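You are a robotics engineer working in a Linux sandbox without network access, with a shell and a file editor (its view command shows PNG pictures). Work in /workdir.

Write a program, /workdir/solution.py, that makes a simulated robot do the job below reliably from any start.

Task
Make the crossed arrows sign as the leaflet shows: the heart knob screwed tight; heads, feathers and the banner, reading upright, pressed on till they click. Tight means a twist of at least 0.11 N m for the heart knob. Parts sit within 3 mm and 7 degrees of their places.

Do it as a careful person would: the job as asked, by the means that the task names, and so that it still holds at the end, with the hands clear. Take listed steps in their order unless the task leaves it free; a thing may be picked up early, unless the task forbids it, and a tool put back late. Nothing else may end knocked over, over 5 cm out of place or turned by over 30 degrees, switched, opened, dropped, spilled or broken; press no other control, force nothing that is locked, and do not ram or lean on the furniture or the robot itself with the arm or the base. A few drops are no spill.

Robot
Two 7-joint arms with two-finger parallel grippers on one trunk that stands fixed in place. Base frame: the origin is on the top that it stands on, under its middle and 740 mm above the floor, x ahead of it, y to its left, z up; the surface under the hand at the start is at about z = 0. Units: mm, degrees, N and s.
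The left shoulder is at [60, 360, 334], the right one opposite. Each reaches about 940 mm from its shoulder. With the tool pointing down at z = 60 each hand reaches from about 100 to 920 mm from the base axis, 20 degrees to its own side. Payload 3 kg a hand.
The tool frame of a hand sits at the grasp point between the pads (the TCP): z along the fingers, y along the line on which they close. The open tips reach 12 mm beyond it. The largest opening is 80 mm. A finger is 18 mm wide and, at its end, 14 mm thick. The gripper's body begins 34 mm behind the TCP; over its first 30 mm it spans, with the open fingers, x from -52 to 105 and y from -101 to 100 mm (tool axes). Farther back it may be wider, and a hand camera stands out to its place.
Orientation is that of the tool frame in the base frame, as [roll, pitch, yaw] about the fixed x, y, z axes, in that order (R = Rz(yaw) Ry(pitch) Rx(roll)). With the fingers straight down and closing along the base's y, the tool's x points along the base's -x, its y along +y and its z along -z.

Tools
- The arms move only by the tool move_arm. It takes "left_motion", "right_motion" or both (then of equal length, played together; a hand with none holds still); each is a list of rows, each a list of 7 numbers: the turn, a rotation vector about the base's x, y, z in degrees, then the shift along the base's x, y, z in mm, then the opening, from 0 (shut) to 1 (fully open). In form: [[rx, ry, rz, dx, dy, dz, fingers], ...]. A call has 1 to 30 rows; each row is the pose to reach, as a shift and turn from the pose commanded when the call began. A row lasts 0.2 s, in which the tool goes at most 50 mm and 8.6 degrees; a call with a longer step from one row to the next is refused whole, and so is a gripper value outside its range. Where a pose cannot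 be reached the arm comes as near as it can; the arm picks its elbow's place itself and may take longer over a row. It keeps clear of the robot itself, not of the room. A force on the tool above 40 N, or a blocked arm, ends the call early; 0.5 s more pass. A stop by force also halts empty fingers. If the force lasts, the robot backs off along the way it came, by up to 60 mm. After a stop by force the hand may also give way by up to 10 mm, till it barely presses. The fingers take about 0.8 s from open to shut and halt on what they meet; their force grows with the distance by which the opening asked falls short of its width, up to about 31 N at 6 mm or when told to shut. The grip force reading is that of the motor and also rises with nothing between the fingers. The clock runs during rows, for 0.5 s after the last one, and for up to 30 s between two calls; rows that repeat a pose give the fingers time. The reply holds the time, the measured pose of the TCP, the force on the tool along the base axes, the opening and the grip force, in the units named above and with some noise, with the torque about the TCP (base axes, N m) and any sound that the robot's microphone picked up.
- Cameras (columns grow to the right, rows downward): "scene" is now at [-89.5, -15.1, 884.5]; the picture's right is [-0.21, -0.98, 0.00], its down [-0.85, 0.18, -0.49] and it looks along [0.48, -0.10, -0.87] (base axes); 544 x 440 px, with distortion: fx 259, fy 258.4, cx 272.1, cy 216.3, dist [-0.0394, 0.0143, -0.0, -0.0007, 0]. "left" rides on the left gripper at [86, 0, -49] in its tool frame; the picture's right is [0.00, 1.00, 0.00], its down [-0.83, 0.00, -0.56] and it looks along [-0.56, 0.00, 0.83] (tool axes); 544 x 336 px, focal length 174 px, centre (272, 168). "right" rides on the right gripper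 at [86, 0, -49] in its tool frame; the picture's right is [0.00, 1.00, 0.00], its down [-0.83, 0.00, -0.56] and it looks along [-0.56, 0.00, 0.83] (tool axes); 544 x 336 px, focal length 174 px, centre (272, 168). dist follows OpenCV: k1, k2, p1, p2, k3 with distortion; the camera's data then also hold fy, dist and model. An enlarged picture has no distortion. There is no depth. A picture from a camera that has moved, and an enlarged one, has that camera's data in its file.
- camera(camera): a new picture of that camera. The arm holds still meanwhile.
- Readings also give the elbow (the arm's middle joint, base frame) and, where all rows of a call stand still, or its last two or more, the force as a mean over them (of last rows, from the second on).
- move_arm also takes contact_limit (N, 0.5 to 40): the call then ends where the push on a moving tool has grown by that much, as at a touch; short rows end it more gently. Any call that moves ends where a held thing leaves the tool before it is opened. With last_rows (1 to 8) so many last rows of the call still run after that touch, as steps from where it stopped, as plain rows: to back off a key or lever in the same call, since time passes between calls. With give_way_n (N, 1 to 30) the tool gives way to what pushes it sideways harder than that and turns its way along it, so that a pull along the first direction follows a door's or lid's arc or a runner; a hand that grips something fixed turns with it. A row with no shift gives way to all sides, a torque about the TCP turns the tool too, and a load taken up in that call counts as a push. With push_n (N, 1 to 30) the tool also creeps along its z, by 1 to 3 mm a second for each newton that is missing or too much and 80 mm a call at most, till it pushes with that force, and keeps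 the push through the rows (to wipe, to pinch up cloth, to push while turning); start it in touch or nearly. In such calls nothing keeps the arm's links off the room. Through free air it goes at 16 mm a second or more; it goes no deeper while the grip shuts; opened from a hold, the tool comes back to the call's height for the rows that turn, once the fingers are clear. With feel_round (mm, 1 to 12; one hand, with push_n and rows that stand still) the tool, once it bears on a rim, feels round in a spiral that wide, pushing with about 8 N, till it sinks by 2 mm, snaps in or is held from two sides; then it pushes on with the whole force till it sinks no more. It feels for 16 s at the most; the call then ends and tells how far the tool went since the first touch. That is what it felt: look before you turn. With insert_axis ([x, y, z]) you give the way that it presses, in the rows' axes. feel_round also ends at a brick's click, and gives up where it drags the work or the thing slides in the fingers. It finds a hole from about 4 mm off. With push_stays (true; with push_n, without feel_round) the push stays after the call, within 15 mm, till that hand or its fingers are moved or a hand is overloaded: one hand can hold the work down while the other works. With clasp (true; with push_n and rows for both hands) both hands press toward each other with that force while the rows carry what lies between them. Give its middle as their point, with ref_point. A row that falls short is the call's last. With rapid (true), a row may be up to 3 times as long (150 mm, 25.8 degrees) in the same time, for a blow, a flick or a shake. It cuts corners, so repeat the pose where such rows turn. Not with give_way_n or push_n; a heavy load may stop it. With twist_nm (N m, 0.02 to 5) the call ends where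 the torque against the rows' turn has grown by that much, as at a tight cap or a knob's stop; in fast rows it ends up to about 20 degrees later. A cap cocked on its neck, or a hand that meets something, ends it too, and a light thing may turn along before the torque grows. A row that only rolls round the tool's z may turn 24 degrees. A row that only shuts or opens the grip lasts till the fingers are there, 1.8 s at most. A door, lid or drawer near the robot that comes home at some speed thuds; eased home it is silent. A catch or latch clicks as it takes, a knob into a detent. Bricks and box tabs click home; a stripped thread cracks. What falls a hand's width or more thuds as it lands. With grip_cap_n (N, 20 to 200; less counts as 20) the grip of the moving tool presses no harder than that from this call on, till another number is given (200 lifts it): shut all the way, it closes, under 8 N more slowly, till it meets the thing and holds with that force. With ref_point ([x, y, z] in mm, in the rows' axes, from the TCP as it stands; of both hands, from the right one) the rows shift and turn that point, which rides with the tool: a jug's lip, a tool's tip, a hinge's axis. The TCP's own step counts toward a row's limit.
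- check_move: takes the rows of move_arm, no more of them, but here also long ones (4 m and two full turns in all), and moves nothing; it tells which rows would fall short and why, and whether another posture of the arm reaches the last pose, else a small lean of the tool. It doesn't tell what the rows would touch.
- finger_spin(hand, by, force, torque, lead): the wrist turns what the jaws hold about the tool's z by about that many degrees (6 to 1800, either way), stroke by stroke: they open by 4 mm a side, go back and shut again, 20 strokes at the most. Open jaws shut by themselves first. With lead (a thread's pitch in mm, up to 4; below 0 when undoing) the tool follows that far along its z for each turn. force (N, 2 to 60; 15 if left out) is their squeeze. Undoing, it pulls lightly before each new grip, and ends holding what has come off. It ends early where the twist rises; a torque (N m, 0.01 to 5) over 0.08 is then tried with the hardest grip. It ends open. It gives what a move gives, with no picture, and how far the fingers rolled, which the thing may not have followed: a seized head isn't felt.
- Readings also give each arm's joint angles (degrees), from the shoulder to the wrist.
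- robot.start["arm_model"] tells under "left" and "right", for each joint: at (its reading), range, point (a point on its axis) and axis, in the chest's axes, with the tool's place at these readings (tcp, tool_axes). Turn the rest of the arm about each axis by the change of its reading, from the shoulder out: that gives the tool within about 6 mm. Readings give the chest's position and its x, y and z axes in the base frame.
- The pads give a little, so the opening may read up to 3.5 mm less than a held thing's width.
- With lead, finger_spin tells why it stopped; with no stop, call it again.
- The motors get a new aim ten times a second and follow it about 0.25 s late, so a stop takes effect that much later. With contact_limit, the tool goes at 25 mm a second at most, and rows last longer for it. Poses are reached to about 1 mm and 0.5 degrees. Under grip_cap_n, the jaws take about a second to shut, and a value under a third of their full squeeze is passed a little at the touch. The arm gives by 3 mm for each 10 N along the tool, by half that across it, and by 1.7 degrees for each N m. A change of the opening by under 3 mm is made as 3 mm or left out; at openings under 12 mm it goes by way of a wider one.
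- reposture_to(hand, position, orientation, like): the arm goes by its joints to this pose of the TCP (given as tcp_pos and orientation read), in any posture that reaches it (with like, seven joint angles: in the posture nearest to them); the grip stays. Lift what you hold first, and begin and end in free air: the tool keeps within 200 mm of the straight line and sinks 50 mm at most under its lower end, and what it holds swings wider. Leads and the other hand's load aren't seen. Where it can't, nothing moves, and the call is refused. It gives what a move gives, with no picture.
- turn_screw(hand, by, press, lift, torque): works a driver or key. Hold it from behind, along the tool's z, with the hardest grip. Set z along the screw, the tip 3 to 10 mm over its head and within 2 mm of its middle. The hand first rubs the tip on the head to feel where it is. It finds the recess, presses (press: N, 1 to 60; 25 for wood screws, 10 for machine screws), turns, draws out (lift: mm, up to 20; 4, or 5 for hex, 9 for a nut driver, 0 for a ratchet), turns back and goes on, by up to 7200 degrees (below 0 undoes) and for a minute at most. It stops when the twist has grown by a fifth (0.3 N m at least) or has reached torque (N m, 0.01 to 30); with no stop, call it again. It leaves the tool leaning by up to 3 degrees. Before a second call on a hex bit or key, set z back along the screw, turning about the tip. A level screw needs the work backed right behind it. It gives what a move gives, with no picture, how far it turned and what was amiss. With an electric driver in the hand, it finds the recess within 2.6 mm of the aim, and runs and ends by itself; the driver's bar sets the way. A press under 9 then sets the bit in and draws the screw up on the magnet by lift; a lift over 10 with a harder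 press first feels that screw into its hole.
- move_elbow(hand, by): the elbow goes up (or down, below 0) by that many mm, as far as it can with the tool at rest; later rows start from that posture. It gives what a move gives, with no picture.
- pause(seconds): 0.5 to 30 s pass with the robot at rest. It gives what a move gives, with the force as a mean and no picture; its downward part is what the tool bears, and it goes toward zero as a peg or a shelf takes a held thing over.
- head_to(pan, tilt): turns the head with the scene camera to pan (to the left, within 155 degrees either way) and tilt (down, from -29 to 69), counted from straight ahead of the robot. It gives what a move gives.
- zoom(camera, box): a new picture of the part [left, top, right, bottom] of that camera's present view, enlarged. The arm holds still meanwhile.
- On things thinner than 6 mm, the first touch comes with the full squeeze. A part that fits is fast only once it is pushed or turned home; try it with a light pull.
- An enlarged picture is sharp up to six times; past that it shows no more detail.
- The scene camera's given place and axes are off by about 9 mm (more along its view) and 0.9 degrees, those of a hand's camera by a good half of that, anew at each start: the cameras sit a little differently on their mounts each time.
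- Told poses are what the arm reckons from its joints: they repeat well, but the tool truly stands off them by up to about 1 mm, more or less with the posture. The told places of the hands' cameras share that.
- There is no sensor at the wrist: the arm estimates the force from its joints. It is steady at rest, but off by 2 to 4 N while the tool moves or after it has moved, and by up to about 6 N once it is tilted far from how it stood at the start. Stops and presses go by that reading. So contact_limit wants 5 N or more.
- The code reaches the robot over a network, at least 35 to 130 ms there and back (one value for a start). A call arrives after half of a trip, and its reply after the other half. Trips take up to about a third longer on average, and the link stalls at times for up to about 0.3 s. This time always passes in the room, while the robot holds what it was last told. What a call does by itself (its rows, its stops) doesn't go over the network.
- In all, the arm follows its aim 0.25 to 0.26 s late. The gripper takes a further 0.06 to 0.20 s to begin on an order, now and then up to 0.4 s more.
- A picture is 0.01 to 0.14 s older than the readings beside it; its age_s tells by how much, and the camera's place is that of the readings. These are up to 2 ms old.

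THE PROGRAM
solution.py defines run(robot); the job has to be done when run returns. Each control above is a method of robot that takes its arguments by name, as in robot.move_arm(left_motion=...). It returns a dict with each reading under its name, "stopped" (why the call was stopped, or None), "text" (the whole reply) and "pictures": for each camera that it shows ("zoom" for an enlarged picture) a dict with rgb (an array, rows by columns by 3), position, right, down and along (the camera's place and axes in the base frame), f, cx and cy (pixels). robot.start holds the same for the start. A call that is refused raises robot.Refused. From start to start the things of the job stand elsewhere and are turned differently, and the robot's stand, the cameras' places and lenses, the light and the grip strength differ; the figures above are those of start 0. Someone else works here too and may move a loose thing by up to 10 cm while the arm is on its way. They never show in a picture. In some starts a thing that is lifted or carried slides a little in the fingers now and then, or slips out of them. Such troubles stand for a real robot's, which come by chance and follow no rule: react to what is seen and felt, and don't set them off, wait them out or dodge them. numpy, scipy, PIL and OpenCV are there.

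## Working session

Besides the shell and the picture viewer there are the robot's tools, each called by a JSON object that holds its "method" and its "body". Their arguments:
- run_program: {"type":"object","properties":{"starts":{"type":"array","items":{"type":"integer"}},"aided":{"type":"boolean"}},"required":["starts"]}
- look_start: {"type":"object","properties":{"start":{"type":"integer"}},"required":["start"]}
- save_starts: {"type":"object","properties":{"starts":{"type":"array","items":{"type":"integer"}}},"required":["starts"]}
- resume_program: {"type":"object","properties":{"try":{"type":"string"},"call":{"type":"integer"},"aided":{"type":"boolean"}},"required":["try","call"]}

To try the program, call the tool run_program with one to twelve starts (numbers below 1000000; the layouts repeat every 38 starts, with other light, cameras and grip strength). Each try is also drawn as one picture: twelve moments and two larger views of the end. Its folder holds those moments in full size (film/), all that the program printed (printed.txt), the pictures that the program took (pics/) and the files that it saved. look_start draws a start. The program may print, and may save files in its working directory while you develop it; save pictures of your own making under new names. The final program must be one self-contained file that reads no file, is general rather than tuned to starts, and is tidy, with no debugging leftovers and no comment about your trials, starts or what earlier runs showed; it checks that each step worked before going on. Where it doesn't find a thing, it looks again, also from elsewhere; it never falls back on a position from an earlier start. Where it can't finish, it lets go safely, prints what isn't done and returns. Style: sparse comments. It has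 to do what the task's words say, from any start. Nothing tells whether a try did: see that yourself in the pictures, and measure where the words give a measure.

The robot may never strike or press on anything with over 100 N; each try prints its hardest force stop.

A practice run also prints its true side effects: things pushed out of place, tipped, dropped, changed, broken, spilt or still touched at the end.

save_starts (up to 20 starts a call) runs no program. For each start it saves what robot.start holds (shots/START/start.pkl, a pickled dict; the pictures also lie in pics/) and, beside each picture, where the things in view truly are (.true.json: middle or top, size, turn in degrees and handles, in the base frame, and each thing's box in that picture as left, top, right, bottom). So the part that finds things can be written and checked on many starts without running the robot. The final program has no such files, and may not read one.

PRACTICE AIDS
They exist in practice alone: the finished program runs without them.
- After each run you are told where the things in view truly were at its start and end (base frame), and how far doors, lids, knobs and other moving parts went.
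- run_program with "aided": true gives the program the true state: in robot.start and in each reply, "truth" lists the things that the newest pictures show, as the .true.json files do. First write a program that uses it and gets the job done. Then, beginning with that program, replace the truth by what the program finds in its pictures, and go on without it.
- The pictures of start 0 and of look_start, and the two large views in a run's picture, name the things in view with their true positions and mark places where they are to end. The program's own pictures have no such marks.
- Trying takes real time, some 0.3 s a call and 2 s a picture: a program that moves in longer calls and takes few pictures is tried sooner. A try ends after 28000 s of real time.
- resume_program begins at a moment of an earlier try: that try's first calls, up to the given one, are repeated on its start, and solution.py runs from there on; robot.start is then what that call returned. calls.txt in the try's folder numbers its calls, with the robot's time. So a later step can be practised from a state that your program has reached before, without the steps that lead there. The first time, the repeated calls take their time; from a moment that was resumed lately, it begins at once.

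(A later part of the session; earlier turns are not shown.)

```bash
cd /workdir; cat dev/src/f_drive.py
```

```text
GIVE = 0.3  # mm for each newton along the tool


def strides(a, b, laden=False):
    """The largest change of a joint between each posture of a and each of b.

    The last joint counts little unless it swings a long load; so do the first and third where they cancel out.
    """
    a, b = a[:, None], np.atleast_2d(b)
    change = np.abs(a - b)
    shoulder, net = change[..., [0, 2]].max(2), np.abs(a[..., 0] + a[..., 2] - b[:, 0] - b[:, 2])
    shoulder = net.clip(shoulder * np.minimum(1, 0.2 + (np.abs(a[..., 1]) + np.abs(b[:, 1])) / 15), shoulder)
    return np.maximum(shoulder, (change * (0, 1, 0, 1, 1, 1, 0.7 if laden else 0.125)).max(2))


def between(A, B, share):
    T = A @ twist(untwist(inv(A) @ B) * share)
    T[:3, 3] = A[:3, 3] + share * (B[:3, 3] - A[:3, 3])
    return T


class Arm:
    """Moves one arm and takes its pictures. pose is where the hand is, aim where it was last told to be."""

    def __init__(self, robot, side, room, home):
        self.robot, self.side, self.home, self.other = robot, side, home, None
        self.chain = Chain(side, robot.start, room)
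        self.base = self.chain.shoulder[:2]
        self.mount, self.calibrated, self.handicap = np.eye(4), False, 2.0
        self.opening, self.clicks = 80.0, 0
        self.dice, self.refused = np.random.default_rng(0), np.zeros((0, 7))
        self.read(robot.start)
        self.aim, self.parked, self.table, self.lens = self.pose, self.joints, None, None

    def read(self, reply):
        self.pose = frame(*reply[self.side + '_tcp_pos'], *reply[self.side + '_orientation'][::-1])
        self.joints = np.array(reply[self.side + '_joint angles'], float)
        self.force = np.array(reply[self.side + '_wrist_force'], float)
        self.moment = np.array(reply[self.side + '_moment'], float)
        self.width = reply[self.side + '_width']

    def call(self, name, aim, **arguments):
        """Makes a call that is meant to end at aim; returns why it was stopped, if it was."""
        reply = getattr(self.robot, name)(**arguments)
        self.read(reply)
        self.other.read(reply)
        self.clicks += any(sound in str(reply.get('heard')) for sound in ('snap', 'click'))
        aim = at_height(aim, self.pose[2, 3])
        self.aim = raised(aim if max(apart(aim, self.pose)) < 1.3 else self.pose, -GIVE * self.force[2] * (self.force[2] > 6))
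        return reply['stopped']

    # Postures.

    def obstacle(self):
        """The other arm, which stays parked while this one works."""
        return np.vstack([self.other.chain.balls(self.other.parked)[0], self.other.chain.foot])

    def postures(self, T, near=None, stride=45):
        joints = self.chain.solve(T, min(9, stride / 5))
        joints = joints[(np.abs(joints[:, None] - self.refused).max(2) > 6).all(1)]
        if near is not None:
            joints = joints[(strides(joints, near, self.chain.laden) < stride).any(1)]
        cost = self.chain.strain(joints, self.obstacle()) if len(joints) else np.zeros(0)
        return joints[cost < np.inf], cost[cost < np.inf]

    def thread(self, poses, start=None, stride=42):
        """The easiest run of postures through the poses, and its cost; infinite if there is none."""
        layers, before, total = [], start, np.zeros(1)
        for T in poses:
            joints, strain = self.postures(T, before, stride)
            if not len(joints):
                return np.inf, None
            step = np.zeros((len(joints), 1)) if before is None else strides(joints, before, self.chain.laden) / stride
            sums = np.where(step < 1, total + step ** 2, np.inf)
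            layers.append((joints, sums.argmin(1)))
            before, total = joints, sums.min(1) + strain
        run, index = [], total.argmin()
        for joints, parents in layers[::-1]:
            run.insert(0, joints[index])
            index = parents[index]
        return total.min() / len(poses), run

    def ease(self, *poses):
        return self.thread(poses)[0]

    def above(self, T, dz):
        """The pose dz higher. Close to either arm's base it also lies further out, where the hand has room."""
        outward = min(T[:2, 3] - self.base, T[:2, 3] - self.other.base, key=norm)
        shift = max(0, 215 - norm(outward)) * np.clip((T[2, 3] + dz - 40) / 55, 0, 1)
        return frame(*unit(outward) * shift, dz) @ T

    def ascent(self, T, dz):
        return [self.above(T, step) for step in (28, 52) if step < dz - 10] + [self.above(T, dz)]

    def course(self, lift, last, start=None):
        """The easiest postures through the poses of lift, a level arc round the arm's base, and the last poses."""
        A, B = lift[-1], last[0]
        ends = np.array([A[:2, 3], B[:2, 3]]) - self.base
        radii, bearings = norm(ends, axis=1), np.degrees(np.arctan2(ends[:, 1], ends[:, 0]))
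        turn, best = heading(B @ inv(A)), (np.inf, None)
        for middle, spin in itertools.product((radii.mean(), 320, 420), (turn, turn - np.copysign(360, turn))):
            length = np.abs(radii - middle).sum() + np.radians(np.ptp(bearings)) * middle
            shares = np.linspace(0, 1, int(max(length / 35, abs(spin) / 15)) + 2)[1:-1]
            way = [frame(yaw=spin * t) @ A for t in shares]
            for T, t in zip(way, shares):
                radius = np.interp(t, (0, 0.35, 0.65, 1), (radii[0], middle, middle, radii[1]))
                T[:3, 3] = apply(frame(*self.base, yaw=np.interp(t, (0, 1), bearings)), (radius, 0, max(A[2, 3], B[2, 3])))
            cost, run = self.thread([*lift, *way, *last], start)
            best = min(best, (cost + len(way) / 25, run), key=first)
            if best[0] < 2:
                break
        return best

    # Straight moves of the tool.

    def rows(self, poses):
        turns = Rotation.from_matrix([T[:3, :3] @ self.aim[:3, :3].T for T in poses]).as_rotvec(degrees=True)
        for before, turn in zip(turns, turns[1:]):
            turn[:] = min(turn, turn - 360 * unit(turn), key=lambda option: norm(option - before))
        shifts = [T[:3, 3] - self.aim[:3, 3] for T in poses]
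        return {self.side + '_motion': np.c_[turns, shifts, np.full(len(poses), self.opening / 80)].tolist()}

    def steps(self, way, speed, spin):
        """Cuts a way into calls, each a list of poses that starts and ends gently."""
        way = [self.aim, *way]
        marks = np.cumsum([0] + [max(mm / speed, degrees / spin, 1e-6) for mm, degrees in map(apart, way, way[1:])])
        cuts, calls = np.linspace(0, marks[-1], int(marks[-1] // 20) + 2), []
        for a, b in zip(cuts, cuts[1:]):
            pace = np.r_[0.5, np.ones(int(b - a)), 0.5] if b - a > 1 else np.ones(1)
            index = np.interp(a + (b - a) * np.cumsum(pace) / pace.sum(), marks, np.arange(len(way)))
            calls.append([between(way[int(i)], way[int(i) + 1], i % 1) for i in index.clip(0, len(way) - 1 - 1e-9)])
        return calls

    def can_follow(self, *way):
        """Whether the arm can be left to pick its own postures along the way."""
        try:
            return self.joints[3] < 163 and 'would fall short' not in self.robot.check_move(**self.rows(way))['text']
        except self.robot.Refused:
            return False

    def glide(self, *way, speed=30.0, **options):
        """Follows straight lines through the poses, speed mm to a row; returns why it was stopped, if it was."""
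        if self.can_follow(*way):
            stops = (self.call('move_arm', poses[-1], **self.rows(poses), **options) for poses in self.steps(way, speed, 7))
            stopped = next(filter(None, stops), None)
            if "robot's body" not in str(stopped) and (stopped or max(apart(self.aim, way[-1])) < 3.5):
                return stopped
            way = way[-1:]
        return self.inch(way, min(3 * speed, 20), options.get('contact_limit', np.inf))

    def inch(self, way, size, contact_limit=np.inf):
        poses, force = sum(self.steps(way, size, size / 2), []), self.force[2]
        return self.follow(poses, 6 + 0.7 * size, lambda: self.force[2] - force > contact_limit)

    def follow(self, poses, stride, enough=bool, push=0.0):
        """Passes through the poses by short joint moves, in postures that the arm would not pick itself."""
        poses = list(poses)
        for _ in range(8):
            runs = (self.thread(poses, self.joints, stride * slack)[1] for slack in (1, 1.5, 2.2))
            try:
                for like in next(filter(None, runs), ()):
                    stopped = self.reposture(at_height(poses[0], self.pose[2, 3] - GIVE * push) if push else poses[0], like)
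                    if stopped or enough():
                        return stopped or 'touch'
                    poses.pop(0)
            except self.robot.Refused:
                continue
            break
        if poses:
            raise Trouble(f'the {self.side} arm cannot move that way')

    def go(self, *way, speed=30.0):
        """A move through free air that has to arrive."""
        stopped = self.glide(*way, speed=speed)
        if not stopped and max(apart(self.pose, way[-1])) > 1.3:
            stopped = self.glide(way[-1], speed=speed)
        if stopped or max(apart(self.pose, way[-1])) > 2:
            raise Trouble(f'the {self.side} hand did not arrive ({stopped or "out of reach"})')

    def rise(self, height, speed=30.0):
        """Lifts the hand; where the arm can't go straight up, it also moves outward or leans on the way."""
        start = self.aim
        outward = unit(np.r_[start[:2, 3] - self.base, 0])

        def way(mm, degrees):
            swerve = np.r_[outward * mm @ start[:3, :3], np.cross((0, 0, degrees), outward) @ start[:3, :3]]
            return [T @ twist(swerve * min(1, (T - start)[2, 3] / 50)) for T in self.ascent(start, height - start[2, 3])]

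        if start[2, 3] < height - 5:
            ways = [way(*swerve) for swerve in ((0, 0), (35, 0), (0, -10), (0, 10), (70, 0), (0, -20), (0, 20))]
            found = next((way for way in ways if self.thread(way, self.joints, 30)[1]), None)
            if found or self.can_follow(*ways[0]):
                self.go(*found or ways[0], speed=speed)
            else:
                self.wriggle(height)

    def wriggle(self, height):
        """Works the hand upward out of a tight spot by small joint moves."""
        for _ in range(15):
            joints = (self.joints + self.dice.normal(0, 3, (800, 7))).clip(self.chain.low + 1, self.chain.high - 1)
            shift = self.chain.frames(joints)[:, 7, :3, 3] - self.pose[:3, 3]
            room = np.min(self.chain.clearances(joints, self.obstacle()), 0)
            gain = shift[:, 2].clip(max=22) - 0.6 * norm(shift[:, :2], axis=1) + 1.5 * room.clip(max=15)
            try:
                self.swing(joints[gain.argmax()], 0)
            except self.robot.Refused:
                continue
            print('   wriggled', xyz(self.pose), room[gain.argmax()])  # DEBUG
            if self.pose[2, 3] > height - 5:
                return
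        raise Trouble(f'the {self.side} hand cannot rise')

    def lower(self, goal, speed=1.0):
        """Creeps to the pose; returns how far above it the hand met something."""
        if self.glide(goal, speed=speed, contact_limit=8) and self.force[2] < 6:
            self.glide(goal, speed=speed, contact_limit=8)
        return self.pose[2, 3] - goal[2, 3]

    def push(self, force, seconds=2.0):
        """Bears down with this force; by small steps and only till a click where the arm has to be led."""
        if self.can_follow(raised(self.aim, -GIVE * force)):
            return self.call('move_arm', self.aim, **self.rows([self.aim] * int(5 * seconds)), push_n=force)
        clicks, poses = self.clicks, [raised(self.aim, -depth) for depth in np.arange(1.5, GIVE * force + 6, 1.5)]
        return self.follow(poses, 4, lambda: self.clicks > clicks or self.force[2] > force - 3)

    def unload(self):
        """Eases off a push, so that the hand stays where it is when it lets go."""
        for _ in range(2):
            if self.force[2] > 6:
                self.glide(at_height(self.aim, self.pose[2, 3]), speed=2)

    def grip(self, opening):
        self.opening = float(np.clip(opening, 0, 80))
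        self.call('move_arm', self.aim, **self.rows([self.aim] * 2))

    # Moves by the joints.

    def reposture(self, T, like):
        angles = Rotation.from_matrix(T[:3, :3]).as_euler('xyz', degrees=True)
        try:
            return self.call('reposture_to', T, hand=self.side, position=T[:3, 3].tolist(), orientation=angles.tolist(), like=like.tolist())
        except self.robot.Refused:
            self.refused = np.vstack([self.refused[-60:], like])
            raise

    def route(self, goal, margin):
        """Postures to pass through so that straight joint moves stay clear; None if none are found."""
        start, other = self.joints, self.obstacle()
        least = np.minimum((margin, 15, 115), np.min(self.chain.clearances(np.array([start, goal]), other), 1) - 2)

        def clear(a, b):
            joints = np.linspace(a, b, int(np.abs(b - a).max() / 4) + 3)
            return (self.chain.frames(joints)[:, 7, 2, 3].min() > 88
                    and (np.min(self.chain.clearances(joints, other), 1) > least).all())

        if clear(start, goal):
            return [goal]
        for scatter, count in itertools.product((15, 30, 50), (1, 2)):
            middles = np.linspace(start, goal, count + 2)[1:-1]
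            vias = (middles + self.dice.normal(0, scatter, (60, 1, 7))).clip(self.chain.low + 5, self.chain.high - 5)
            for via in sorted(vias, key=lambda via: norm(via - middles)):
                if all(map(clear, [start, *via], [*via, goal])):
                    return [*via, goal]
        return None

    def swing(self, goal, depth=3):
        """A straight joint move, in pieces along which the tool strays little."""
        path = self.chain.frames(np.linspace(self.joints, goal, 11))[:, 7]
        ends = path[[0, -1], :3, 3]
        stray = norm(path[:, :3, 3] - np.linspace(*ends, 11), axis=1).max()
        if depth and (stray > 150 or path[:, 2, 3].min() < ends[:, 2].min() - 35):
            self.swing((self.joints + goal) / 2, depth - 1)
            return self.swing(goal, depth - 1)
        stopped = self.reposture(path[-1], goal)
        if stopped:
            raise Trouble(f'the {self.side} arm was stopped ({stopped})')

    def travel(self, goal, like=None):
        """Takes the hand to a pose in free air by its joints, in an easy posture."""
        self.rise(100)
        joints, cost = self.postures(goal)
        cost = cost + norm(joints - self.joints, axis=1) / 200 if like is None else norm(joints - like, axis=1) / 20 + cost / 4
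        for margin in (10, 20, 35, 10, 20):
            if not np.isfinite(cost).any():
                break
            choice = joints[cost.argmin()]
            cost[norm(joints - choice, axis=1) < 1.2 * margin] = np.inf
            try:
                for posture in self.route(choice, margin) or ():
                    self.swing(posture)
            except self.robot.Refused:
                continue
            if max(apart(self.pose, goal)) < 5:
                return
        raise Trouble(f'the {self.side} arm found no way')

    def carry(self, *last):
        """Takes the load to the first of these poses, in a posture that suits the others; low and level if it can."""
        mm, degrees = apart(self.pose, last[0])
        if mm < 40 and degrees < 20 and self.can_follow(*last):
            return self.go(last[0])
        for _ in range(6):
            run = self.course([self.pose], last, self.joints)[1]
            if run is None:
                break
            run = run[1:len(run) - len(last) + 1]
            try:
                while run:
                    count = next((n for n in range(min(len(run), 6), 1, -1) if self.keeps_level(run[n - 1])), 1)
                    self.swing_level(run[count - 1])
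                    run = run[count:]
                return
            except self.robot.Refused:
                continue
        high = self.above(last[0], 55)
        run = self.thread([high, *last])[1]
        if run is None:
            raise Trouble(f'the {self.side} arm cannot bring its load there')
        self.rise(high[2, 3])
        self.travel(high, run[0])
        self.go(last[0])

    def keeps_level(self, goal):
        joints = np.linspace(self.joints, goal, 15)
        path = self.chain.frames(joints)[:, 7]
        sag = path[:, 2, 3] - path[[0, -1], 2, 3].min()
        clear = np.min(self.chain.clearances(joints, self.obstacle())) > 8
        return clear and -3 < sag.min() and sag.max() < 20 and np.ptp(path[:, 2, 2]) < 0.002

    def swing_level(self, goal, depth=3):
        if depth and np.abs(goal - self.joints).max() > 13 and not self.keeps_level(goal):
            middle = (self.joints + goal) / 2
            A, M, B = self.chain.frames([self.joints, middle, goal])[:, 7]
            T = between(A, B, 0.5)
            joints = self.chain.solve(about(T, T[:2, 3], heading(M @ inv(T))), 1.5)
            joints = joints[np.abs(joints - middle).max(1) < 0.3 * np.abs(goal - self.joints).max()]
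            if len(joints):
                self.swing_level(joints[norm(joints - middle, axis=1).argmin()], depth - 1)
                return self.swing_level(goal, depth - 1)
        self.swing(goal)

    def park(self):
        if max(apart(self.pose, self.home)) > 10:
            self.travel(self.home)
        self.parked = self.joints

    def picture(self, points=None):
        """The hand camera's whole picture, or the enlarged part of it that holds these points."""
        hand = (self.pose, self.width)
        if points is None:
            self.lens = View(self.robot.camera(camera=self.side)['pictures'][self.side], self.table, self.mount, hand)
            self.lens_offset, self.table = inv(self.pose) @ self.lens.told, self.lens.table
            if self.calibrated:
                self.chain.room.update(self.lens)
            return self.lens
        self.lens.told = self.pose @ self.lens_offset
        self.lens.place(self.mount)
        return View(enlarged(self.robot, self.side, self.lens, points), self.table, self.mount, hand)


def enlarged(robot, camera, whole, points):
    pixels = whole.project(np.asarray(points, float)).clip(0, whole.size)
    low, high = pixels.min(0), pixels.max(0)
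    half = whole.size / 2 * np.clip(((high - low + 8) / whole.size).max(), 1 / 6, 1)
    middle = ((low + high) / 2).clip(half, whole.size - half)
    corners = np.r_[np.floor(middle - half), np.ceil(middle + half)].clip(0, np.tile(whole.size, 2))
    return robot.zoom(camera=camera, box=[int(c) for c in corners])['pictures']['zoom']
```

```bash
cd /workdir; sed -n 1,380p dev/src/h_job.py
```

```text
# ---------------------------------------------------------------- the job

CARRY, HOVER, LOOK, ON_STUD, HOME = 66.0, 47.0, 90.0, 34.5, 32.0
TIGHT = 0.31  # N m: well over the 0.11 asked, as the reading is noisy
UNDERSIDE = [(x, y, -35) for x in (-20, 20) for y in range(-100, 101, 25)] + [(x, y, -49) for x in (-52, 80, 95, 111) for y in (-14, 14)]


def fingertips(grip, near, far):
    """Points under the fingers, between these distances from the part's sides, in the part's frame."""
    side = lattice((-9, grip.width / 2 + near), (9, grip.width / 2 + far), 3).reshape(-1, 3)
    return apply(flat(grip.pose), np.vstack([side, -side]))


def covers(shape, margin, points):
    within = (points[..., :2] > shape.low - margin) & (points[..., :2] < shape.high + margin)
    return within.all(-1) & (norm(points[..., :2], axis=-1) < shape.radius + margin)


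def footprint(shape, margin):
    points = lattice(shape.low - margin + 1, shape.high + margin, 6)
    return points[covers(shape, margin, points)]


class Job(Bench):
    def __init__(self, robot):
        super().__init__(robot)
        self.knob = next(part for part in self.parts if part.shape is KNOB)
        self.held, self.facing, self.twists = None, None, [0.0]

    # Planning.

    def seating(self, part, grip_pose, goal):
        """The hand's poses from above a part's seat down to it; for the knob, on into its first quarter turn."""
        T = goal @ grip_pose
        turns = (-30, -60, -90) if part.shape is KNOB else ()
        return [raised(T, CARRY - goal[2, 3]), T, *[about(T, goal[:3, 3], angle) for angle in turns]]

    def rolling(self, pose, grip):
        """The hand's poses as it rolls a fallen shaft over its far edge by the pegs, till it is past its balance."""
        side = np.sign(grip.pose[1, 3])
        return [pose @ frame(0, -7 * side, angle / 40, roll=side * angle) @ frame(0, 7 * side) @ grip.pose for angle in range(0, 57, 8)]

    def seat_costs(self, part, goal):
        return {(arm, i): 0.0 if part.fallen else arm.ease(*self.seating(part, grip.pose, goal)) + self.sign.doubts[part, arm, i]
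                for arm in self.arms for i, grip in enumerate(part.grips) if grip.mounts}

    def cramped(self, T):
        """Whether a tilted hand hangs low over something."""
        low = apply(T, UNDERSIDE)
        over_sign = norm(low[:, :2] - self.sign.pose[:2, 3], axis=1) < 135
        return ((low[:, 2] < 28) & ~self.room.bare(low) | (low[:, 2] < 45) & over_sign).any()

    def fitted(self, part, pose, grip):
        """The grip, set higher where the part lies on other things so that the fingertips clear them; None if they can't."""
        if not pose[2, 3]:
            return grip
        tips = apply(levelled(pose), fingertips(grip, 2, 20))
        floor = [apply(pose, (*grip.pose[:2, 3], 0))[2]]
        for other in (self.sign, *self.parts):
            if other is not part and other.pose is not None:
                tops = other.shape.height_at(apply(inv(other.pose), tips))
                floor.extend(tops[tops > 0] + other.pose[2, 3])
        lift = max(0, max(floor) + 2 + tip_depth(0) - grip.pose[2, 3] - floor[0])
        if grip.tilt or lift > (5 if part.shape.height < 12 else 9):
            return None
        return grip._replace(pose=raised(grip.pose, lift + floor[0] - pose[2, 3]), mounts=False)

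    def grasps(self, part, pose, extra, count=6):
        """The few easiest ways to take a part from this pose; extra gives what each costs afterwards."""
        candidates, options = [], []
        for (arm, i), cost in extra.items():
            grip = self.fitted(part, pose, part.grips[i])
            if grip is None or cost == np.inf:
                continue
            T = levelled(pose) @ grip.pose
            way = self.rolling(pose, grip) if part.fallen and grip.mounts else [T]
            if any(map(self.cramped, way)):
                continue
            if pose is part.pose:
                cost += part.doubts[arm, i] + part.doubts[arm] + min(1.0, max(apart(arm.pose, arm.above(T, LOOK))) / 100)
                cost += 0 if pose[2, 3] else 6 * (1 - self.room.bare(apply(pose, fingertips(grip, 8, 20))).mean())
            cost += arm.handicap + abs(grip.tilt) / 15 + norm(grip.pose[:2, 3]) / 40 + 0.5 * (not grip.mounts)
            candidates.append((cost, arm, i, way))
        for cost, arm, i, way in sorted(candidates, key=first):
            if len(options) == count and cost > options[-1][0]:
                break
            cost += arm.ease(*way[::-1], *arm.ascent(way[0], LOOK))
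            options = sorted(options + [(cost, arm, i)] * bool(cost < np.inf), key=first)[:count]
        return options

    def any_grasps(self, part, pose, count):
        lifting = [i for i, grip in enumerate(part.grips) if not (part.fallen and grip.mounts)]
        return self.grasps(part, pose, dict.fromkeys(itertools.product(self.arms, lifting), 0.0), count)

    def haul(self, part, pose, arm, i, spot=None):
        """The posture from which to take a part, and whether it can then be kept level as far as the spot or its seat."""
        grip = self.fitted(part, pose, part.grips[i])
        T = levelled(pose) @ grip.pose
        if part.fallen and spot is None:
            way = self.rolling(pose, grip)
            run = arm.thread([*arm.ascent(T, LOOK)[::-1], *way, *arm.ascent(way[-1], LOOK)], None, 30)[1]
            return run and run[0], bool(run)
        lift = [arm.above(T, LOOK), arm.above(T, 45), T, *arm.ascent(T, CARRY - pose[2, 3])]
        last = self.seating(part, grip.pose, part.goal()) if spot is None else [raised(spot @ grip.pose, CARRY), spot @ grip.pose]
        arm.chain.load(part.shape, inv(grip.pose))
        level = arm.course(lift, last)[1]
        run = level or arm.thread(lift)[1]
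        arm.chain.load()
        return run and run[0], bool(level)

    def spots(self, part, arm, grip, start, seats=None):
        """Bare places near start to lay a part down; with seats, only those from which it can be mounted with ease."""
        points, misses = np.vstack([footprint(part.shape, 22), fingertips(grip, 15, 27)]), 0
        places = lattice((120, -760), (480, 340), 40).reshape(-1, 3)
        poses = [(norm(place[:2] - start[:2, 3]) + abs(turn), frame(*place, heading(start) + turn))
                 for place in places if self.room.bare(place) for turn in (0, 45, -45, 90, -90)]
        for _, pose in sorted(poses, key=first):
            T = pose @ grip.pose
            if not self.room.bare(apply(pose, points)).all() or self.cramped(T) or arm.ease(raised(T, CARRY), T) > 4:
                continue
            onward = [way for cost, *way in self.grasps(part, pose, seats) if cost < min(seats.values()) + 4.5] if seats else []
            if not seats or onward and (misses > 25 or any(self.haul(part, pose, *way)[1] for way in onward[:2])):
                yield pose
            else:
                misses += 1 if onward else 0

    def plan(self, part, seats):
        """Which arm and grip take the part, in which posture, and where it is laid down first if it can't go straight on."""
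        ways = [(np.inf, None)]

        def consider(cost, arm, i, spot):
            like, level = self.haul(part, part.pose, arm, i, spot)
            if like is not None:
                ways.append((cost + 12 * (not level), (arm, i, like, spot)))
                ways.sort(key=first)

        for cost, arm, i in [] if part.pose[2, 3] else self.grasps(part, part.pose, seats):
            if cost < ways[0][0]:
                consider(cost, arm, i, None)
        detour = min(seats.values()) + 6 + 4 * part.relays
        for cost, arm, i in self.any_grasps(part, part.pose, 4) if detour < ways[0][0] else []:
            if cost + detour < ways[0][0]:
                for spot in itertools.islice(self.spots(part, arm, part.grips[i], part.pose, seats), 5):
                    consider(cost + detour, arm, i, spot)
                    if ways[0][0] <= cost + detour:
                        break
        return ways[0][1]

    def easing(self, part):
        """By how much to turn the sign so that a part's seat is easy to reach; mostly not at all."""
        waiting = [other for other in self.parts if not other.placed and other is not part]

        def cost(other, angle):
            return min(self.seat_costs(other, about(other.goal(), self.sign.pose[:2, 3], angle)).values())

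        def total(angle):
            bother = (0.7 + abs(angle) / 300 + self.sign.doubts[part]) * bool(angle)
            return cost(part, angle) + bother + 0.25 * sum(min(cost(other, angle), 2) for other in waiting)

        return 0 if cost(part, 0) < 1.4 else min(sorted(range(-180, 180, 30), key=abs), key=total)

    def nudges(self, part, drag):
        """Short moves of the shut fingertips, behind a part or on top of it, to where it can be gripped; the best first."""
        tips = np.array(list(itertools.product((-9, 9), (-14, 0, 14), (12, 6, 0, -6))))
        options = []
        for length, bearing in itertools.product((30, 60, 100), range(0, 360, 30)):
            if options and not bearing:
                break
            along = frame(*part.pose[:2, 3], 0, bearing)
            shifts = [along @ frame(length * share) @ inv(along) for share in (0.33, 0.67, 1)]
            swept = np.vstack([apply(shift @ part.pose, footprint(part.shape, 6)) for shift in shifts])
            if self.crowded(part, swept).mean() > 0.02:
                continue
            body, ways = apply(inv(along) @ part.pose, part.shape.surface(2)), []
            for arm, yaw, tilt in itertools.product(self.arms, range(0, 360, 45), (0, -27, 20, 48)):
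                hand = tool(0, 0, (part.shape.height - 2.5 if drag else 2.5) + tip_depth(tilt), yaw, tilt)
                low = apply(hand, tips)
                low = low[low[:, 2] < part.shape.height + (-2 if drag else 3)]
                if drag:
                    start = along @ frame(*(body[np.abs(body[:, 1]) < 3, 0].max() - 10, 0) - low[:, :2].mean(0))
                else:
                    start = along @ frame(body[np.abs(body[:, 1]) < np.abs(low[:, 1]).max() + 3, 0].min() - low[:, 0].max() - 4)
                way = [start @ hand, *[shift @ start @ hand for shift in shifts]]
                if not self.crowded(part, apply(start, low)).any() and not any(map(self.cramped, way)):
                    cost = arm.ease(*arm.ascent(way[0], LOOK)[::-1], *way) + arm.handicap + abs(tilt) / 15
                    ways.append((cost + part.doubts[arm, bearing, drag] + length / 30, arm, bearing, drag, way))
            cost, *way = min(ways, key=first, default=(np.inf,))
            if cost < min([option[0] for option in options], default=np.inf):
                options += [(cost + after, *way) for after, _, _ in self.any_grasps(part, shifts[-1] @ part.pose, 1)]
        return sorted(options, key=first)

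    def crowded(self, part, points):
        """Which of the points have something other than this part on them."""
        return ~self.room.bare(points) & ~covers(part.shape, 12, apply(inv(part.pose), points))

    # Handling.

    def approach(self, arm, T, *onward):
        """Takes the hand to where it looks down on the pose T, in a posture that suits T and the poses after it."""
        run = arm.thread([*arm.ascent(T, LOOK)[::-1], T, *onward], None, 30)[1]
        self.use(arm).travel(arm.above(T, LOOK), run and run[0])

    def nudge(self, part):
        """Slides a part over the table to where the hand can take it."""
        part.doubts['nudges'] += 1
        options = self.nudges(part, False) or part.shape.height < 12 and self.nudges(part, True) or []
        for _, arm, bearing, drag, way in options[:1]:
            if not arm.calibrated:
                return self.calibrate(arm)
            part.doubts[arm, bearing, drag] += 3
            before = part.pose
            self.approach(arm, *way)
            if not self.observe(arm, part):
                return self.search(part)
            if max(apart(before, part.pose)) > 3:
                return None
            arm.grip(0)
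            arm.go(*arm.ascent(way[0], LOOK)[1::-1])
            if arm.lower(way[0], 1.5) < 2 + 2 * drag:
                part.seen_closely = False
                arm.glide(*way[1:], speed=4, contact_limit=8 + 8 * drag)
                part.pose = frame(*(arm.pose - way[0])[:2, 3]) @ part.pose
                print('   slid', drag, part.name, xyz(part.pose), arm.force)  # DEBUG
                arm.go(raised(arm.pose, 6) if drag else between(arm.aim, way[0], 4 / max(4, apart(arm.aim, way[0])[0])), speed=4)
            arm.rise(LOOK + 14)
            return self.observe(arm, part)
        for arm in self.tour(part):
            self.observe(arm, part)
        raise Trouble(f'the {part.name} is out of reach')

    def take(self, arm, part, i):
        grip = self.fitted(part, part.pose, part.grips[i])
        part.doubts[arm, i] += 3
        part.doubts[arm] += 1
        if grip is None:
            raise Trouble(f'the fingers have no room beside the {part.name}')
        arm.grip(grip.width + 10)
        arm.go(*arm.ascent(levelled(part.pose) @ grip.pose, LOOK)[1::-1])
        view = arm.picture(apply(part.pose, part.shape.corners * 1.2))
        if not self.refine(part, [view]) or part.shape is BANNER and lettering(part.pose, view) < 0:
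            part.seen_closely = False
            raise Trouble(f'the {part.name} no longer lies as it did')
        T = levelled(part.pose) @ grip.pose
        arm.go(raised(T, 24))
        if arm.lower(T, 1.5) > 2:
            raise Trouble(f'something is in the way beside the {part.name}')
        self.clasp(arm, part, grip)
        print('   grip', part.name, arm.side, i, arm.width, xyz(inv(T) @ arm.pose), arm.force, arm.joints.round())  # DEBUG

    def lift(self):
        arm, part, grip = self.held
        if not part.pose[2, 3]:
            self.room.table[self.room.cells(*apply(part.pose, lattice(part.shape.low, part.shape.high, 2)).T[:2])] = True
        arm.chain.load(part.shape, self.in_hand)
        arm.go(*arm.ascent(levelled(part.pose) @ grip.pose, CARRY - part.pose[2, 3]), speed=12)
        part.doubts.clear()

    def roll_upright(self):
        arm, part, grip = self.held
        stopped = arm.glide(*self.rolling(part.pose, grip)[1:], speed=3, contact_limit=15)
        print('   rolled', stopped, xyz(arm.pose), arm.force, arm.width)  # DEBUG
        self.let_go()
        part.shape = part.upright

    def clasp(self, arm, part, grip):
        arm.grip(0)
        self.held, self.in_hand = (arm, part, grip), inv(grip.pose)
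        self.check_grip()

    def check_grip(self):
        arm, part, grip = self.held
        if abs(arm.width + 1 - grip.width) > (3.5 if grip.mounts else 8):
            raise Trouble(f'the {part.name} is not held as it should be')

    def weigh_up(self, views):
        """Measures how the held part lies in the hand."""
        arm, part, grip = self.held
        self.check_grip()
        roll = 0.7 if part is self.knob else 0.1
        for spread, reach in (((2, 1, 1, roll, 2, 1), 3.0), ((8, 2, 4, 4 * roll, 10, 3), 8.0)):
            T, score = fit(part.shape, arm.pose @ self.in_hand, views, spread, self.cover(part), reach)
            print('      held', xyz(grip.pose @ inv(arm.pose) @ T), round(score, 2))  # DEBUG
            mm, degrees = apart(T @ grip.pose, arm.pose)
            if score > 0.55 and mm < 12 and degrees < 12:
                self.in_hand = inv(arm.pose) @ T
                return
        raise Trouble(f'the {part.name} has slid too far in the fingers')

    def let_go(self, clearance=10):
        """Opens the hand where it is and lifts it clear."""
        arm, part, grip = self.held
        part.pose, part.seen_closely, self.held = arm.pose @ self.in_hand, False, None
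        if not part.placed:
            part.pose = flat(part.pose)
        arm.chain.load()
        arm.unload()
        arm.grip(max(arm.width, grip.width) + clearance)
        arm.go(raised(arm.aim, 22), speed=6)
        arm.rise(arm.pose[2, 3] + LOOK - 22)

    def lay(self, spots):
        """Lays the held part on the first of these spots that it can get to and that is still bare."""
        arm, part, grip = self.held
        for spot in spots:
            T = spot @ inv(self.in_hand)
            if arm.ease(raised(T, CARRY), T) == np.inf:
                continue
            arm.carry(raised(T, CARRY), T)
            before = self.room.table.copy()
            view = arm.picture()
            points = apply(spot, footprint(part.shape, 5))
            hidden = view.hidden(points, [(part.shape, raised(arm.pose @ self.in_hand, dz)) for dz in (-4, 0, 4)])
            bare = self.room.bare(points[~hidden])
            self.room.table |= before
            if (~bare).sum() > 0.15 * len(points):
                self.room.table[self.room.cells(*points[~hidden][~bare].T[:2])] = False
                continue
            arm.go(raised(T, 30))
            arm.lower(raised(T, -0.3))
            return self.let_go()
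        raise Trouble(f'there is no room to lay down the {part.name}')

    # Mounting.

    def line_up(self):
        """Brings the held part exactly over its seat, going by pictures that show both."""
        arm, part, _ = self.held
        for _ in range(4):
            arm.carry(*self.seating(part, inv(self.in_hand), part.goal()))
            self.check_grip()
            if self.refine(self.sign, [arm.picture()], reach=6.0, load=[(part.shape, arm.pose @ self.in_hand)]):
                break
            arm.rise(210)
            if not self.observe(arm, self.sign):
                self.sign.seen_closely = False
                raise Trouble('the sign is no longer there')
        views = [arm.lens]
        for attempt in range(5):
            near = part.shape.corners[np.abs(part.shape.corners[:, 0]) < 50]
            wanted = np.vstack([apply(part.goal(), np.c_[box(-50, 50, -25, 25), np.zeros(4)]), apply(arm.pose @ self.in_hand, near)])
            views = [arm.picture()] * bool(attempt) + views[:not attempt]
            views.append(arm.picture(wanted))
            self.weigh_up(views)
            load = [(part.shape, arm.pose @ self.in_hand)]
            seen = self.refine(self.sign, views, (2, 2, 0.5, 0.1, 0.1, 1), 3.0, load)
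            if not (part.host.placed and self.refine(part.host, views, (0.7, 0.7, 0.3, 0.1, 0.1, 0.7), 1.5, load) or seen):
                raise Trouble(f'the seat of the {part.name} is not to be seen')
            goal = flat(part.goal(), HOVER)
            T = goal @ inv(self.in_hand)
            print('    off', xyz(inv(goal) @ arm.pose @ self.in_hand))  # DEBUG
            if max(apart(arm.pose, T)) < 1.8:
                return at_height(goal, self.height(part)) @ inv(self.in_hand)
            arm.go(T, speed=8)
        raise Trouble(f'the {part.name} could not be lined up')

    def height(self, part):
        return part.seat[2, 3] + (self.height(part.host) if part.host.host else 0)

    def insert(self, arm, part, T, radius):
        """Lowers the held part onto its pegs, and tries round about where it lands on their tips. True once it is on."""
        limit, above = 6 if part.shape in (HEAD, FEATHER, BANNER) else 2.5, raised(T, HOVER - self.height(part))
        for x, y in [(0, 0), *arc(0, 0, radius, n=int(4.5 * radius) * (part.shape not in SHAFTS))]:
            arm.go(frame(x, y) @ above, speed=4)
            short = arm.lower(frame(x, y, -0.5) @ T)
            print('    short', round(short, 2), arm.force, xyz(inv(T) @ arm.pose), arm.joints[3])  # DEBUG
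            if short < limit:
                return True
            arm.unload()
            arm.go(at_height(arm.aim, above[2, 3]), speed=4)
        return False

    def attach(self):
        arm, part, _ = self.held
        clicks = arm.clicks
        for radius in (1.2, 2.1, 1.2):
            T = self.line_up()
            if self.insert(arm, part, T, radius):
                break
```

```bash
cd /workdir; sed -n 381,760p dev/src/h_job.py
```

```text
            arm.go(raised(T, CARRY - self.height(part)), speed=8)
        else:
            raise Trouble(f'the {part.name} does not go on')
        part.pose, part.placed = arm.pose @ self.in_hand, True
        if part.shape is KNOB:
            return self.screw(part)
        if arm.clicks == clicks:
            arm.push(8 if part.shape in SHAFTS else 30)
        print('    push', arm.force, xyz(inv(T) @ arm.pose))  # DEBUG
        part.done = arm.clicks > clicks and part.shape not in SHAFTS
        self.let_go()
        part.pose = part.goal()
        self.confirm(arm, part)

    def confirm(self, arm, part):
        """Checks by eye that the part sits in its place. A shaft is done once it lies flat there."""
        views = [arm.picture(), arm.picture(apply(part.pose, part.shape.corners * 1.3))]
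        self.sign.seen_closely = self.refine(self.sign, views)
        there = self.refine(part, views, (1.5, 1.5, 1, 0.5, 1, 2)) and part.in_place(part.pose)
        if not there and not part.done:
            part.pose, part.placed, part.seen_closely = flat(part.pose), False, False
            raise Trouble(f'the {part.name} does not sit right')
        if part.shape in SHAFTS:
            part.done = part.pose[2, 3] < self.height(part) + 3 and abs(part.pose[2, 0]) < 0.025
        if part.done:
            part.pose = flat(part.pose if there else part.goal(), self.height(part))

    def press(self, part):
        """Presses a part that stands in its place home with the shut fingertips."""
        hands = {(arm, yaw): tool(part.spot, 0, part.shape.slabs[0][2] + 12, yaw) for arm in self.arms for yaw in range(0, 360, 30)}
        costs = {key: key[0].ease(part.pose @ T, *key[0].ascent(part.pose @ T, LOOK)) + key[0].handicap + part.doubts[key]
                 for key, T in hands.items()}
        key = min(costs, key=costs.get)
        if costs[key] < np.inf:
            arm, local = key[0], hands[key]
            if not arm.calibrated:
                return self.calibrate(arm)
            part.doubts[key] += 2
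            self.approach(arm, part.pose @ local)
            if not self.refine(self.sign, [arm.picture()]):
                return self.search(self.sign)
            self.confirm(arm, part)
            T, clicks = flat(part.pose, self.height(part)) @ local, arm.clicks
            arm.grip(0)
            arm.go(raised(T, 18))
            arm.lower(raised(T, -0.5))
            arm.push(10 if part.shape in SHAFTS else 32, 3)
            proud = arm.pose[2, 3] - T[2, 3]
            print('    press', proud, arm.force)  # DEBUG
            part.done = part.shape not in SHAFTS and (arm.clicks > clicks or proud < 0.3)
            arm.unload()
            arm.go(raised(T, 15), speed=15)
            arm.rise(T[2, 3] + LOOK)
            self.confirm(arm, part)
        if not part.done:
            part.placed = part.shape not in SHAFTS or sum(part.doubts.values()) < 3
            raise Trouble(f'the {part.name} is not pressed home')

    def knob_height(self, arm, knob):
        """Measures how the knob stands on the stud."""
        centred = frame(*self.sign.pose[:2, 3], ON_STUD)
        views = [arm.picture(apply(centred, KNOB.corners * 1.5))]
        T, score = fit(KNOB, self.match(knob, KNOB, centred, views, 0.2)[0], views, (2, 2, 4, 0.3, 0.3, 4), self.cover(knob), 3)
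        print('    on stud', xyz(inv(self.sign.pose) @ T), round(score, 2))  # DEBUG
        if score < 0.7 or not knob.in_place(T):
            knob.placed = knob.seen_closely = knob.done
            raise Trouble('the knob is not on the stud')
        knob.pose = flat(T, HOME if knob.done else ON_STUD)
        return T[2, 3]

    def seize(self, knob, angle):
        """Grips the knob on its stud, ready to turn it by this angle or a share of it, which it returns.

        Returns nothing if something else had to be done first.
        """
        def cost(arm, i, turn):
            T = knob.pose @ knob.grips[i].pose
            ease = arm.thread([*arm.ascent(T, LOOK)[::-1], *self.spin(T, turn)], None, 22)[0]
            return ease + angle / turn + arm.handicap + knob.doubts[arm, i]

        mounting = [i for i, grip in enumerate(knob.grips) if grip.mounts]
        costs = {way: cost(*way) for way in itertools.product(self.arms, mounting, angle / np.arange(1, 2 + abs(angle) // 70))}
        arm, i, turn = min(costs, key=costs.get)
        if costs[arm, i, turn] == np.inf:
            raise Trouble('the knob is out of reach')
        if not arm.calibrated:
            return self.calibrate(arm)
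        knob.doubts[arm, i] += 2.5
        grip, before = knob.grips[i], knob.pose
        self.approach(arm, *self.spin(knob.pose @ grip.pose, turn))
        if not self.refine(self.sign, [arm.picture()]):
            return self.search(self.sign)
        self.knob_height(arm, knob)
        if apart(before, knob.pose)[1] > 20:
            return None
        arm.grip(70)
        arm.go(raised(knob.pose @ grip.pose, 30))
        if arm.lower(knob.pose @ grip.pose, 1.5) > 2:
            raise Trouble('something is in the way beside the knob')
        self.clasp(arm, knob, grip)
        return turn

    def spin(self, T, angle):
        return [about(T, self.knob.pose[:2, 3], turn) for turn in np.linspace(0, angle, int(abs(angle) / 31) + 2)]

    def turn_sign(self, goal):
        """Turns the whole sign to this heading by its tight knob, just clear of the table so that the knob takes no twist."""
        sign, knob = self.sign, self.knob
        for _ in range(5):
            if not sign.seen_closely:
                self.search(sign)
            angle = wrap(goal - heading(sign.pose))
            if abs(angle) < 15:
                return knob.doubts.clear()
            turn = self.seize(knob, angle)
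            if not turn:
                continue
            arm, sign.seen_closely = self.held[0], False
            twist = heading(inv(sign.pose) @ knob.pose)  # DEBUG
            before, poses = arm.pose, self.spin(raised(arm.aim, 6), turn)
            while len(poses) > 1 and arm.thread(poses, arm.joints, 25)[1] is None:
                poses.pop()
            try:
                arm.follow(poses, 12)
                print('   lifted', arm.force, arm.pose[2, 3] - before[2, 3], arm.width, len(poses))  # DEBUG
                arm.lower(at_height(arm.aim, before[2, 3]), 1.5)
            finally:
                self.put(sign, flat(arm.pose @ inv(before) @ sign.pose))
            self.let_go(20)
            expected = sign.pose  # DEBUG
            self.observe(arm, sign)
            print('   turned', round(angle), round(turn), sign.seen_closely, xyz(inv(expected) @ sign.pose), 'knob was %.1f' % twist)  # DEBUG

    def screw(self, knob):
        """Turns the held knob home, stroke by stroke, bearing down so that the sign stays put."""
        arm, push, twists = self.held[0], 10, self.twists

        def rising():
            twists.append(arm.moment[2])
            last = twists[-2:] - np.median(twists)
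            return last[-1] > 0.26 or last.mean() > 0.17 or arm.pose[2, 3] < 52

        tight = len(twists) > 1 and self.resists(arm)
        for _ in range(40):
            push = min(20, push + 4 * (self.track(arm, knob) > 5))
            if tight:
                break
            poses = self.stroke(arm, knob, arm.aim, arm.joints)
            if not poses:
                self.regrip(arm, knob)
                poses = self.stroke(arm, knob, arm.aim, arm.joints)
            try:
                stopped = arm.follow([arm.aim, *poses], 8, rising, push)
                print('    turn', len(poses), np.round(np.array(twists[-len(poses) - 1:]) * 100), arm.force, arm.joints.round())  # DEBUG
                tight = stopped and self.resists(arm)
            except Trouble:
                pass
        else:
            raise Trouble('the knob does not get tight')
        self.let_go(20)
        self.sign.seen_closely = self.refine(self.sign, [arm.picture()])
        if self.knob_height(arm, knob) > HOME + 1.5:
            raise Trouble('the knob is not yet down')
        knob.pose, knob.done = at_height(knob.pose, HOME), True
        knob.doubts.clear()

    def stroke(self, arm, knob, T, start):
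        """The poses through which the hand can turn the knob from T. They lie close where the heart stands upright."""
        T, turned = tool(*T[:3, 3], heading(T) + 180), heading(inv(self.sign.pose) @ knob.pose)
        angles = sorted((turned - mark) % 360 for mark in (-1, 4, *range(45, 360, 45)))
        poses = [T] + [about(T, knob.pose[:2, 3], -angle) for angle in angles if 3 < angle < 290]
        return next((poses[1:n] for n in range(len(poses), 1, -1) if arm.thread(poses[:n], start, 8)[0] < np.inf), [])

    def resists(self, arm):
        """Turns the held knob on by a few degrees, till it is plain whether it takes a firm twist."""
        twists, idle, axis = [], np.median(self.twists), (arm.pose @ self.in_hand)[:2, 3]

        def firm():
            return len(twists) > 2 and np.mean(twists[-3:]) > TIGHT

        def plain():
            twists.append(arm.moment[2] - idle)
            return firm() or len(twists) > 2 and np.mean(twists) < 0.13

        arm.follow([about(arm.aim, axis, -angle) for angle in (2, 4, 6, 9, 12, 15)], 8, plain, 15)
        print('    twist', np.round(np.array(twists) * 100), arm.force, arm.width)  # DEBUG
        return firm()

    def track(self, arm, knob):
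        """Finds the sign under the held knob; returns how far it has turned along."""
        self.check_grip()
        held, view = arm.pose @ self.in_hand, arm.picture()
        held, before = frame(*held[:2, 3], ON_STUD, heading(held)), frame(*held[:2, 3], 0, heading(self.sign.pose))
        shafts = [(part.shape, part.colour, part.seat) for part in self.parts if part.shape in SHAFTS]
        self.put(self.sign, sign_turn(before, [view], shafts, (-100, 12)))
        knob.pose = held
        if not self.refine(self.sign, [view], reach=6.0) or arm.pose[2, 3] < 52:
            self.sign.seen_closely = False
            raise Trouble('the sign is not under the knob as it should be')
        knob.pose = held
        print('    track', xyz(inv(self.sign.pose) @ held)[[0, 1, 5]], 'along %.1f' % heading(inv(self.sign.pose) @ before))  # DEBUG
        return heading(inv(self.sign.pose) @ before)

    def regrip(self, arm, knob):
        """Lets go of the knob, turns the hand back and grips it again."""
        arm.unload()
        knob.pose, self.held = at_height(knob.pose, ON_STUD), None
        arm.chain.load()
        arm.grip(78)
        options = []
        for grip in (grip for grip in knob.grips if grip.mounts):
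            T = knob.pose @ grip.pose
            back = (heading(T) - heading(arm.pose) + 45) % 360 - 45
            shares = np.linspace(0, 1, int(abs(back) / 70) + 2)[1:]
            way = [between(arm.pose, about(T, T[:2, 3], -back), share) for share in shares]
            way = [about(W, W[:2, 3], back * share) for W, share in zip(way, shares)]
            cost, run = arm.thread(way, arm.joints, 13)
            if run:
                options.append((len(self.stroke(arm, knob, T, run[-1])), -cost, grip, way))
        length, _, grip, way = max(options, key=lambda option: option[:2], default=(0, 0, None, None))
        if not length:
            raise Trouble('the knob cannot be turned from here')
        if arm.follow(way, 13):
            raise Trouble('the hand met something beside the knob')
        seen, score = fit(KNOB, knob.pose, [arm.picture(apply(knob.pose, KNOB.corners * 1.4))], (2, 2, 3, 0.1, 0.1, 5), reach=4)
        print('      knob', xyz(inv(knob.pose) @ seen), round(score, 2))  # DEBUG
        if score < 0.6:
            raise Trouble('the knob is not where it was left')
        if norm((seen - knob.pose)[:2, 3]) > 2.5 or abs(heading(inv(knob.pose) @ seen)) > 4:
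            knob.pose = frame(*seen[:2, 3], ON_STUD, heading(seen))
            arm.go(knob.pose @ grip.pose, speed=8)
        self.clasp(arm, knob, grip)

    # The whole.

    def advance(self, part):
        """Does the next thing that the part needs."""
        if not self.sign.seen_closely:
            vantages = [] if self.sign.pose is None else self.vantages(self.sign.pose[:2, 3], 190)
            if vantages and not vantages[0][0].calibrated:
                return self.calibrate(vantages[0][0])
            return self.search(self.sign)
        if self.facing is None:
            self.facing = heading(self.sign.pose)
        if part.pose is None:
            return self.search(part)
        if part.placed:
            return self.seize(part, -90) and self.screw(part) if part is self.knob else self.press(part)
        angle = self.knob.done and not part.pose[2, 3] and self.easing(part)
        if angle:
            self.sign.doubts[part] += 0.5
            return self.turn_sign(heading(self.sign.pose) + angle)
        seats = self.seat_costs(part, part.goal())
        stuck = sum(part.doubts[arm] for arm in self.arms) > 2 + 2 * part.doubts['nudges']
        way = None if stuck else self.plan(part, seats)
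        if way is None:
            if not part.seen_closely:
                return self.search(part)
            if min(seats.values()) == np.inf:
                raise Trouble(f'the seat of the {part.name} is out of reach')
            return self.nudge(part)
        arm, i, like, spot = way
        if not arm.calibrated:
            return self.calibrate(arm)
        T = arm.above(levelled(part.pose) @ part.grips[i].pose, LOOK)
        before, shape, known = part.pose, part.shape, part.seen_closely
        if not known or max(apart(arm.pose, T)) > 30 or np.abs(arm.joints - like).max() > 50:
            part.doubts[arm, i] += 4
            self.use(arm).travel(T, like)
            astray = strides(like[None], arm.joints)[0, 0] > 50
            part.doubts[arm, i] -= 2 if astray else 4
            if not self.observe(arm, part):
                return self.search(part)
            if not known or astray or part.placed or part.shape is not shape or max(apart(before, part.pose)) > 8:
                return
        self.take(arm, part, i)
        if part.fallen and spot is None:
            return self.roll_upright()
        self.lift()
        if spot is None:
            self.sign.doubts[part, arm, i] += 2.5
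            self.attach()
        else:
            part.relays += 1
            self.lay(itertools.chain([spot], itertools.islice(self.spots(part, arm, part.grips[i], spot, seats), 3)))

    def recover(self):
        """Frees the hands after a step went wrong: what is held is laid down on bare table."""
        if self.held:
            arm, part, grip = self.held
            if arm.width > 5 and arm.pose[2, 3] > grip.pose[2, 3] + 5 and not part.placed:
                try:
                    arm.rise(CARRY + grip.pose[2, 3], 8)
                    self.lay(itertools.islice(self.spots(part, arm, grip, arm.pose @ self.in_hand), 12))
                except (Trouble, self.robot.Refused):
                    if self.held and arm.width > 5:
                        arm.lower(at_height(arm.pose, grip.pose[2, 3]))
        if self.held:
            self.let_go()
        for arm in self.arms:
            if arm.pose[2, 3] < LOOK:
                arm.unload()
                arm.rise(LOOK + 14, 10)

    def attempt(self, step, *arguments):
        """Runs a step. False if it went wrong."""
        try:
            step(*arguments)
        except Exception as trouble:
            print(f'Setback: {trouble}.')
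            print('      at', self.robot.n, [f'{f.name}:{f.lineno}' for f in _tb.extract_tb(trouble.__traceback__)][1:])  # DEBUG
            return False
        return True

    def complete(self, part):
        """Works on a part till it is on; gives up after several setbacks."""
        setbacks = 0
        part.done or print('==', part.name, 'call', self.robot.n)  # DEBUG
        for _ in range(60):
            if part.done or setbacks > 11:
                break
            if not self.attempt(self.advance, part):
                setbacks += 1
                self.attempt(self.recover)
        return part.done

    def review(self):
        """Looks the sign over from up to three sides; what is not seen in its place counts as not done."""
        unseen = [part for part in self.parts if part.done and part.shape not in SHAFTS]
        for arm in self.tour(self.sign):
            if self.observe(arm, self.sign):
                unseen = [part for part in unseen if not self.sits(arm, part)]
            if not unseen:
                break
        for part in unseen:
            part.done = False

    def sits(self, arm, part):
        view = arm.picture(apply(part.pose, part.shape.corners * 1.3))
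        T, score = fit(part.shape, part.pose, [view], (1.5, 1.5, 1, 0.5, 1, 2), self.cover(part), 4)
        print('   review', part.name, xyz(inv(part.goal()) @ T), round(score, 2))  # DEBUG
        return score > 0.55 and part.in_place(T)

    def work(self):
        self.attempt(self.survey, [self.sign, *self.parts])
        for _ in range(2):
            if not all(self.complete(part) or part.placed for part in self.parts):
                break
            for _ in range(3):
                if self.knob.done and abs(wrap(heading(self.sign.pose) - self.facing)) > 25 and not self.attempt(self.turn_sign, self.facing):
                    self.attempt(self.recover)
            if self.attempt(self.review) and all(part.done for part in self.parts):
                break

    def withdraw(self):
        self.attempt(self.recover)
        for arm in sorted(self.arms, key=lambda arm: np.allclose(arm.joints, arm.parked, atol=1)):
            self.attempt(arm.park)


def run(robot):
    job = Job(robot)
    job.work()
    job.withdraw()
    undone = [part.name for part in job.parts if not part.done]
    print(f'Not done: {", ".join(undone)}.' if undone else 'The sign is finished.')
```

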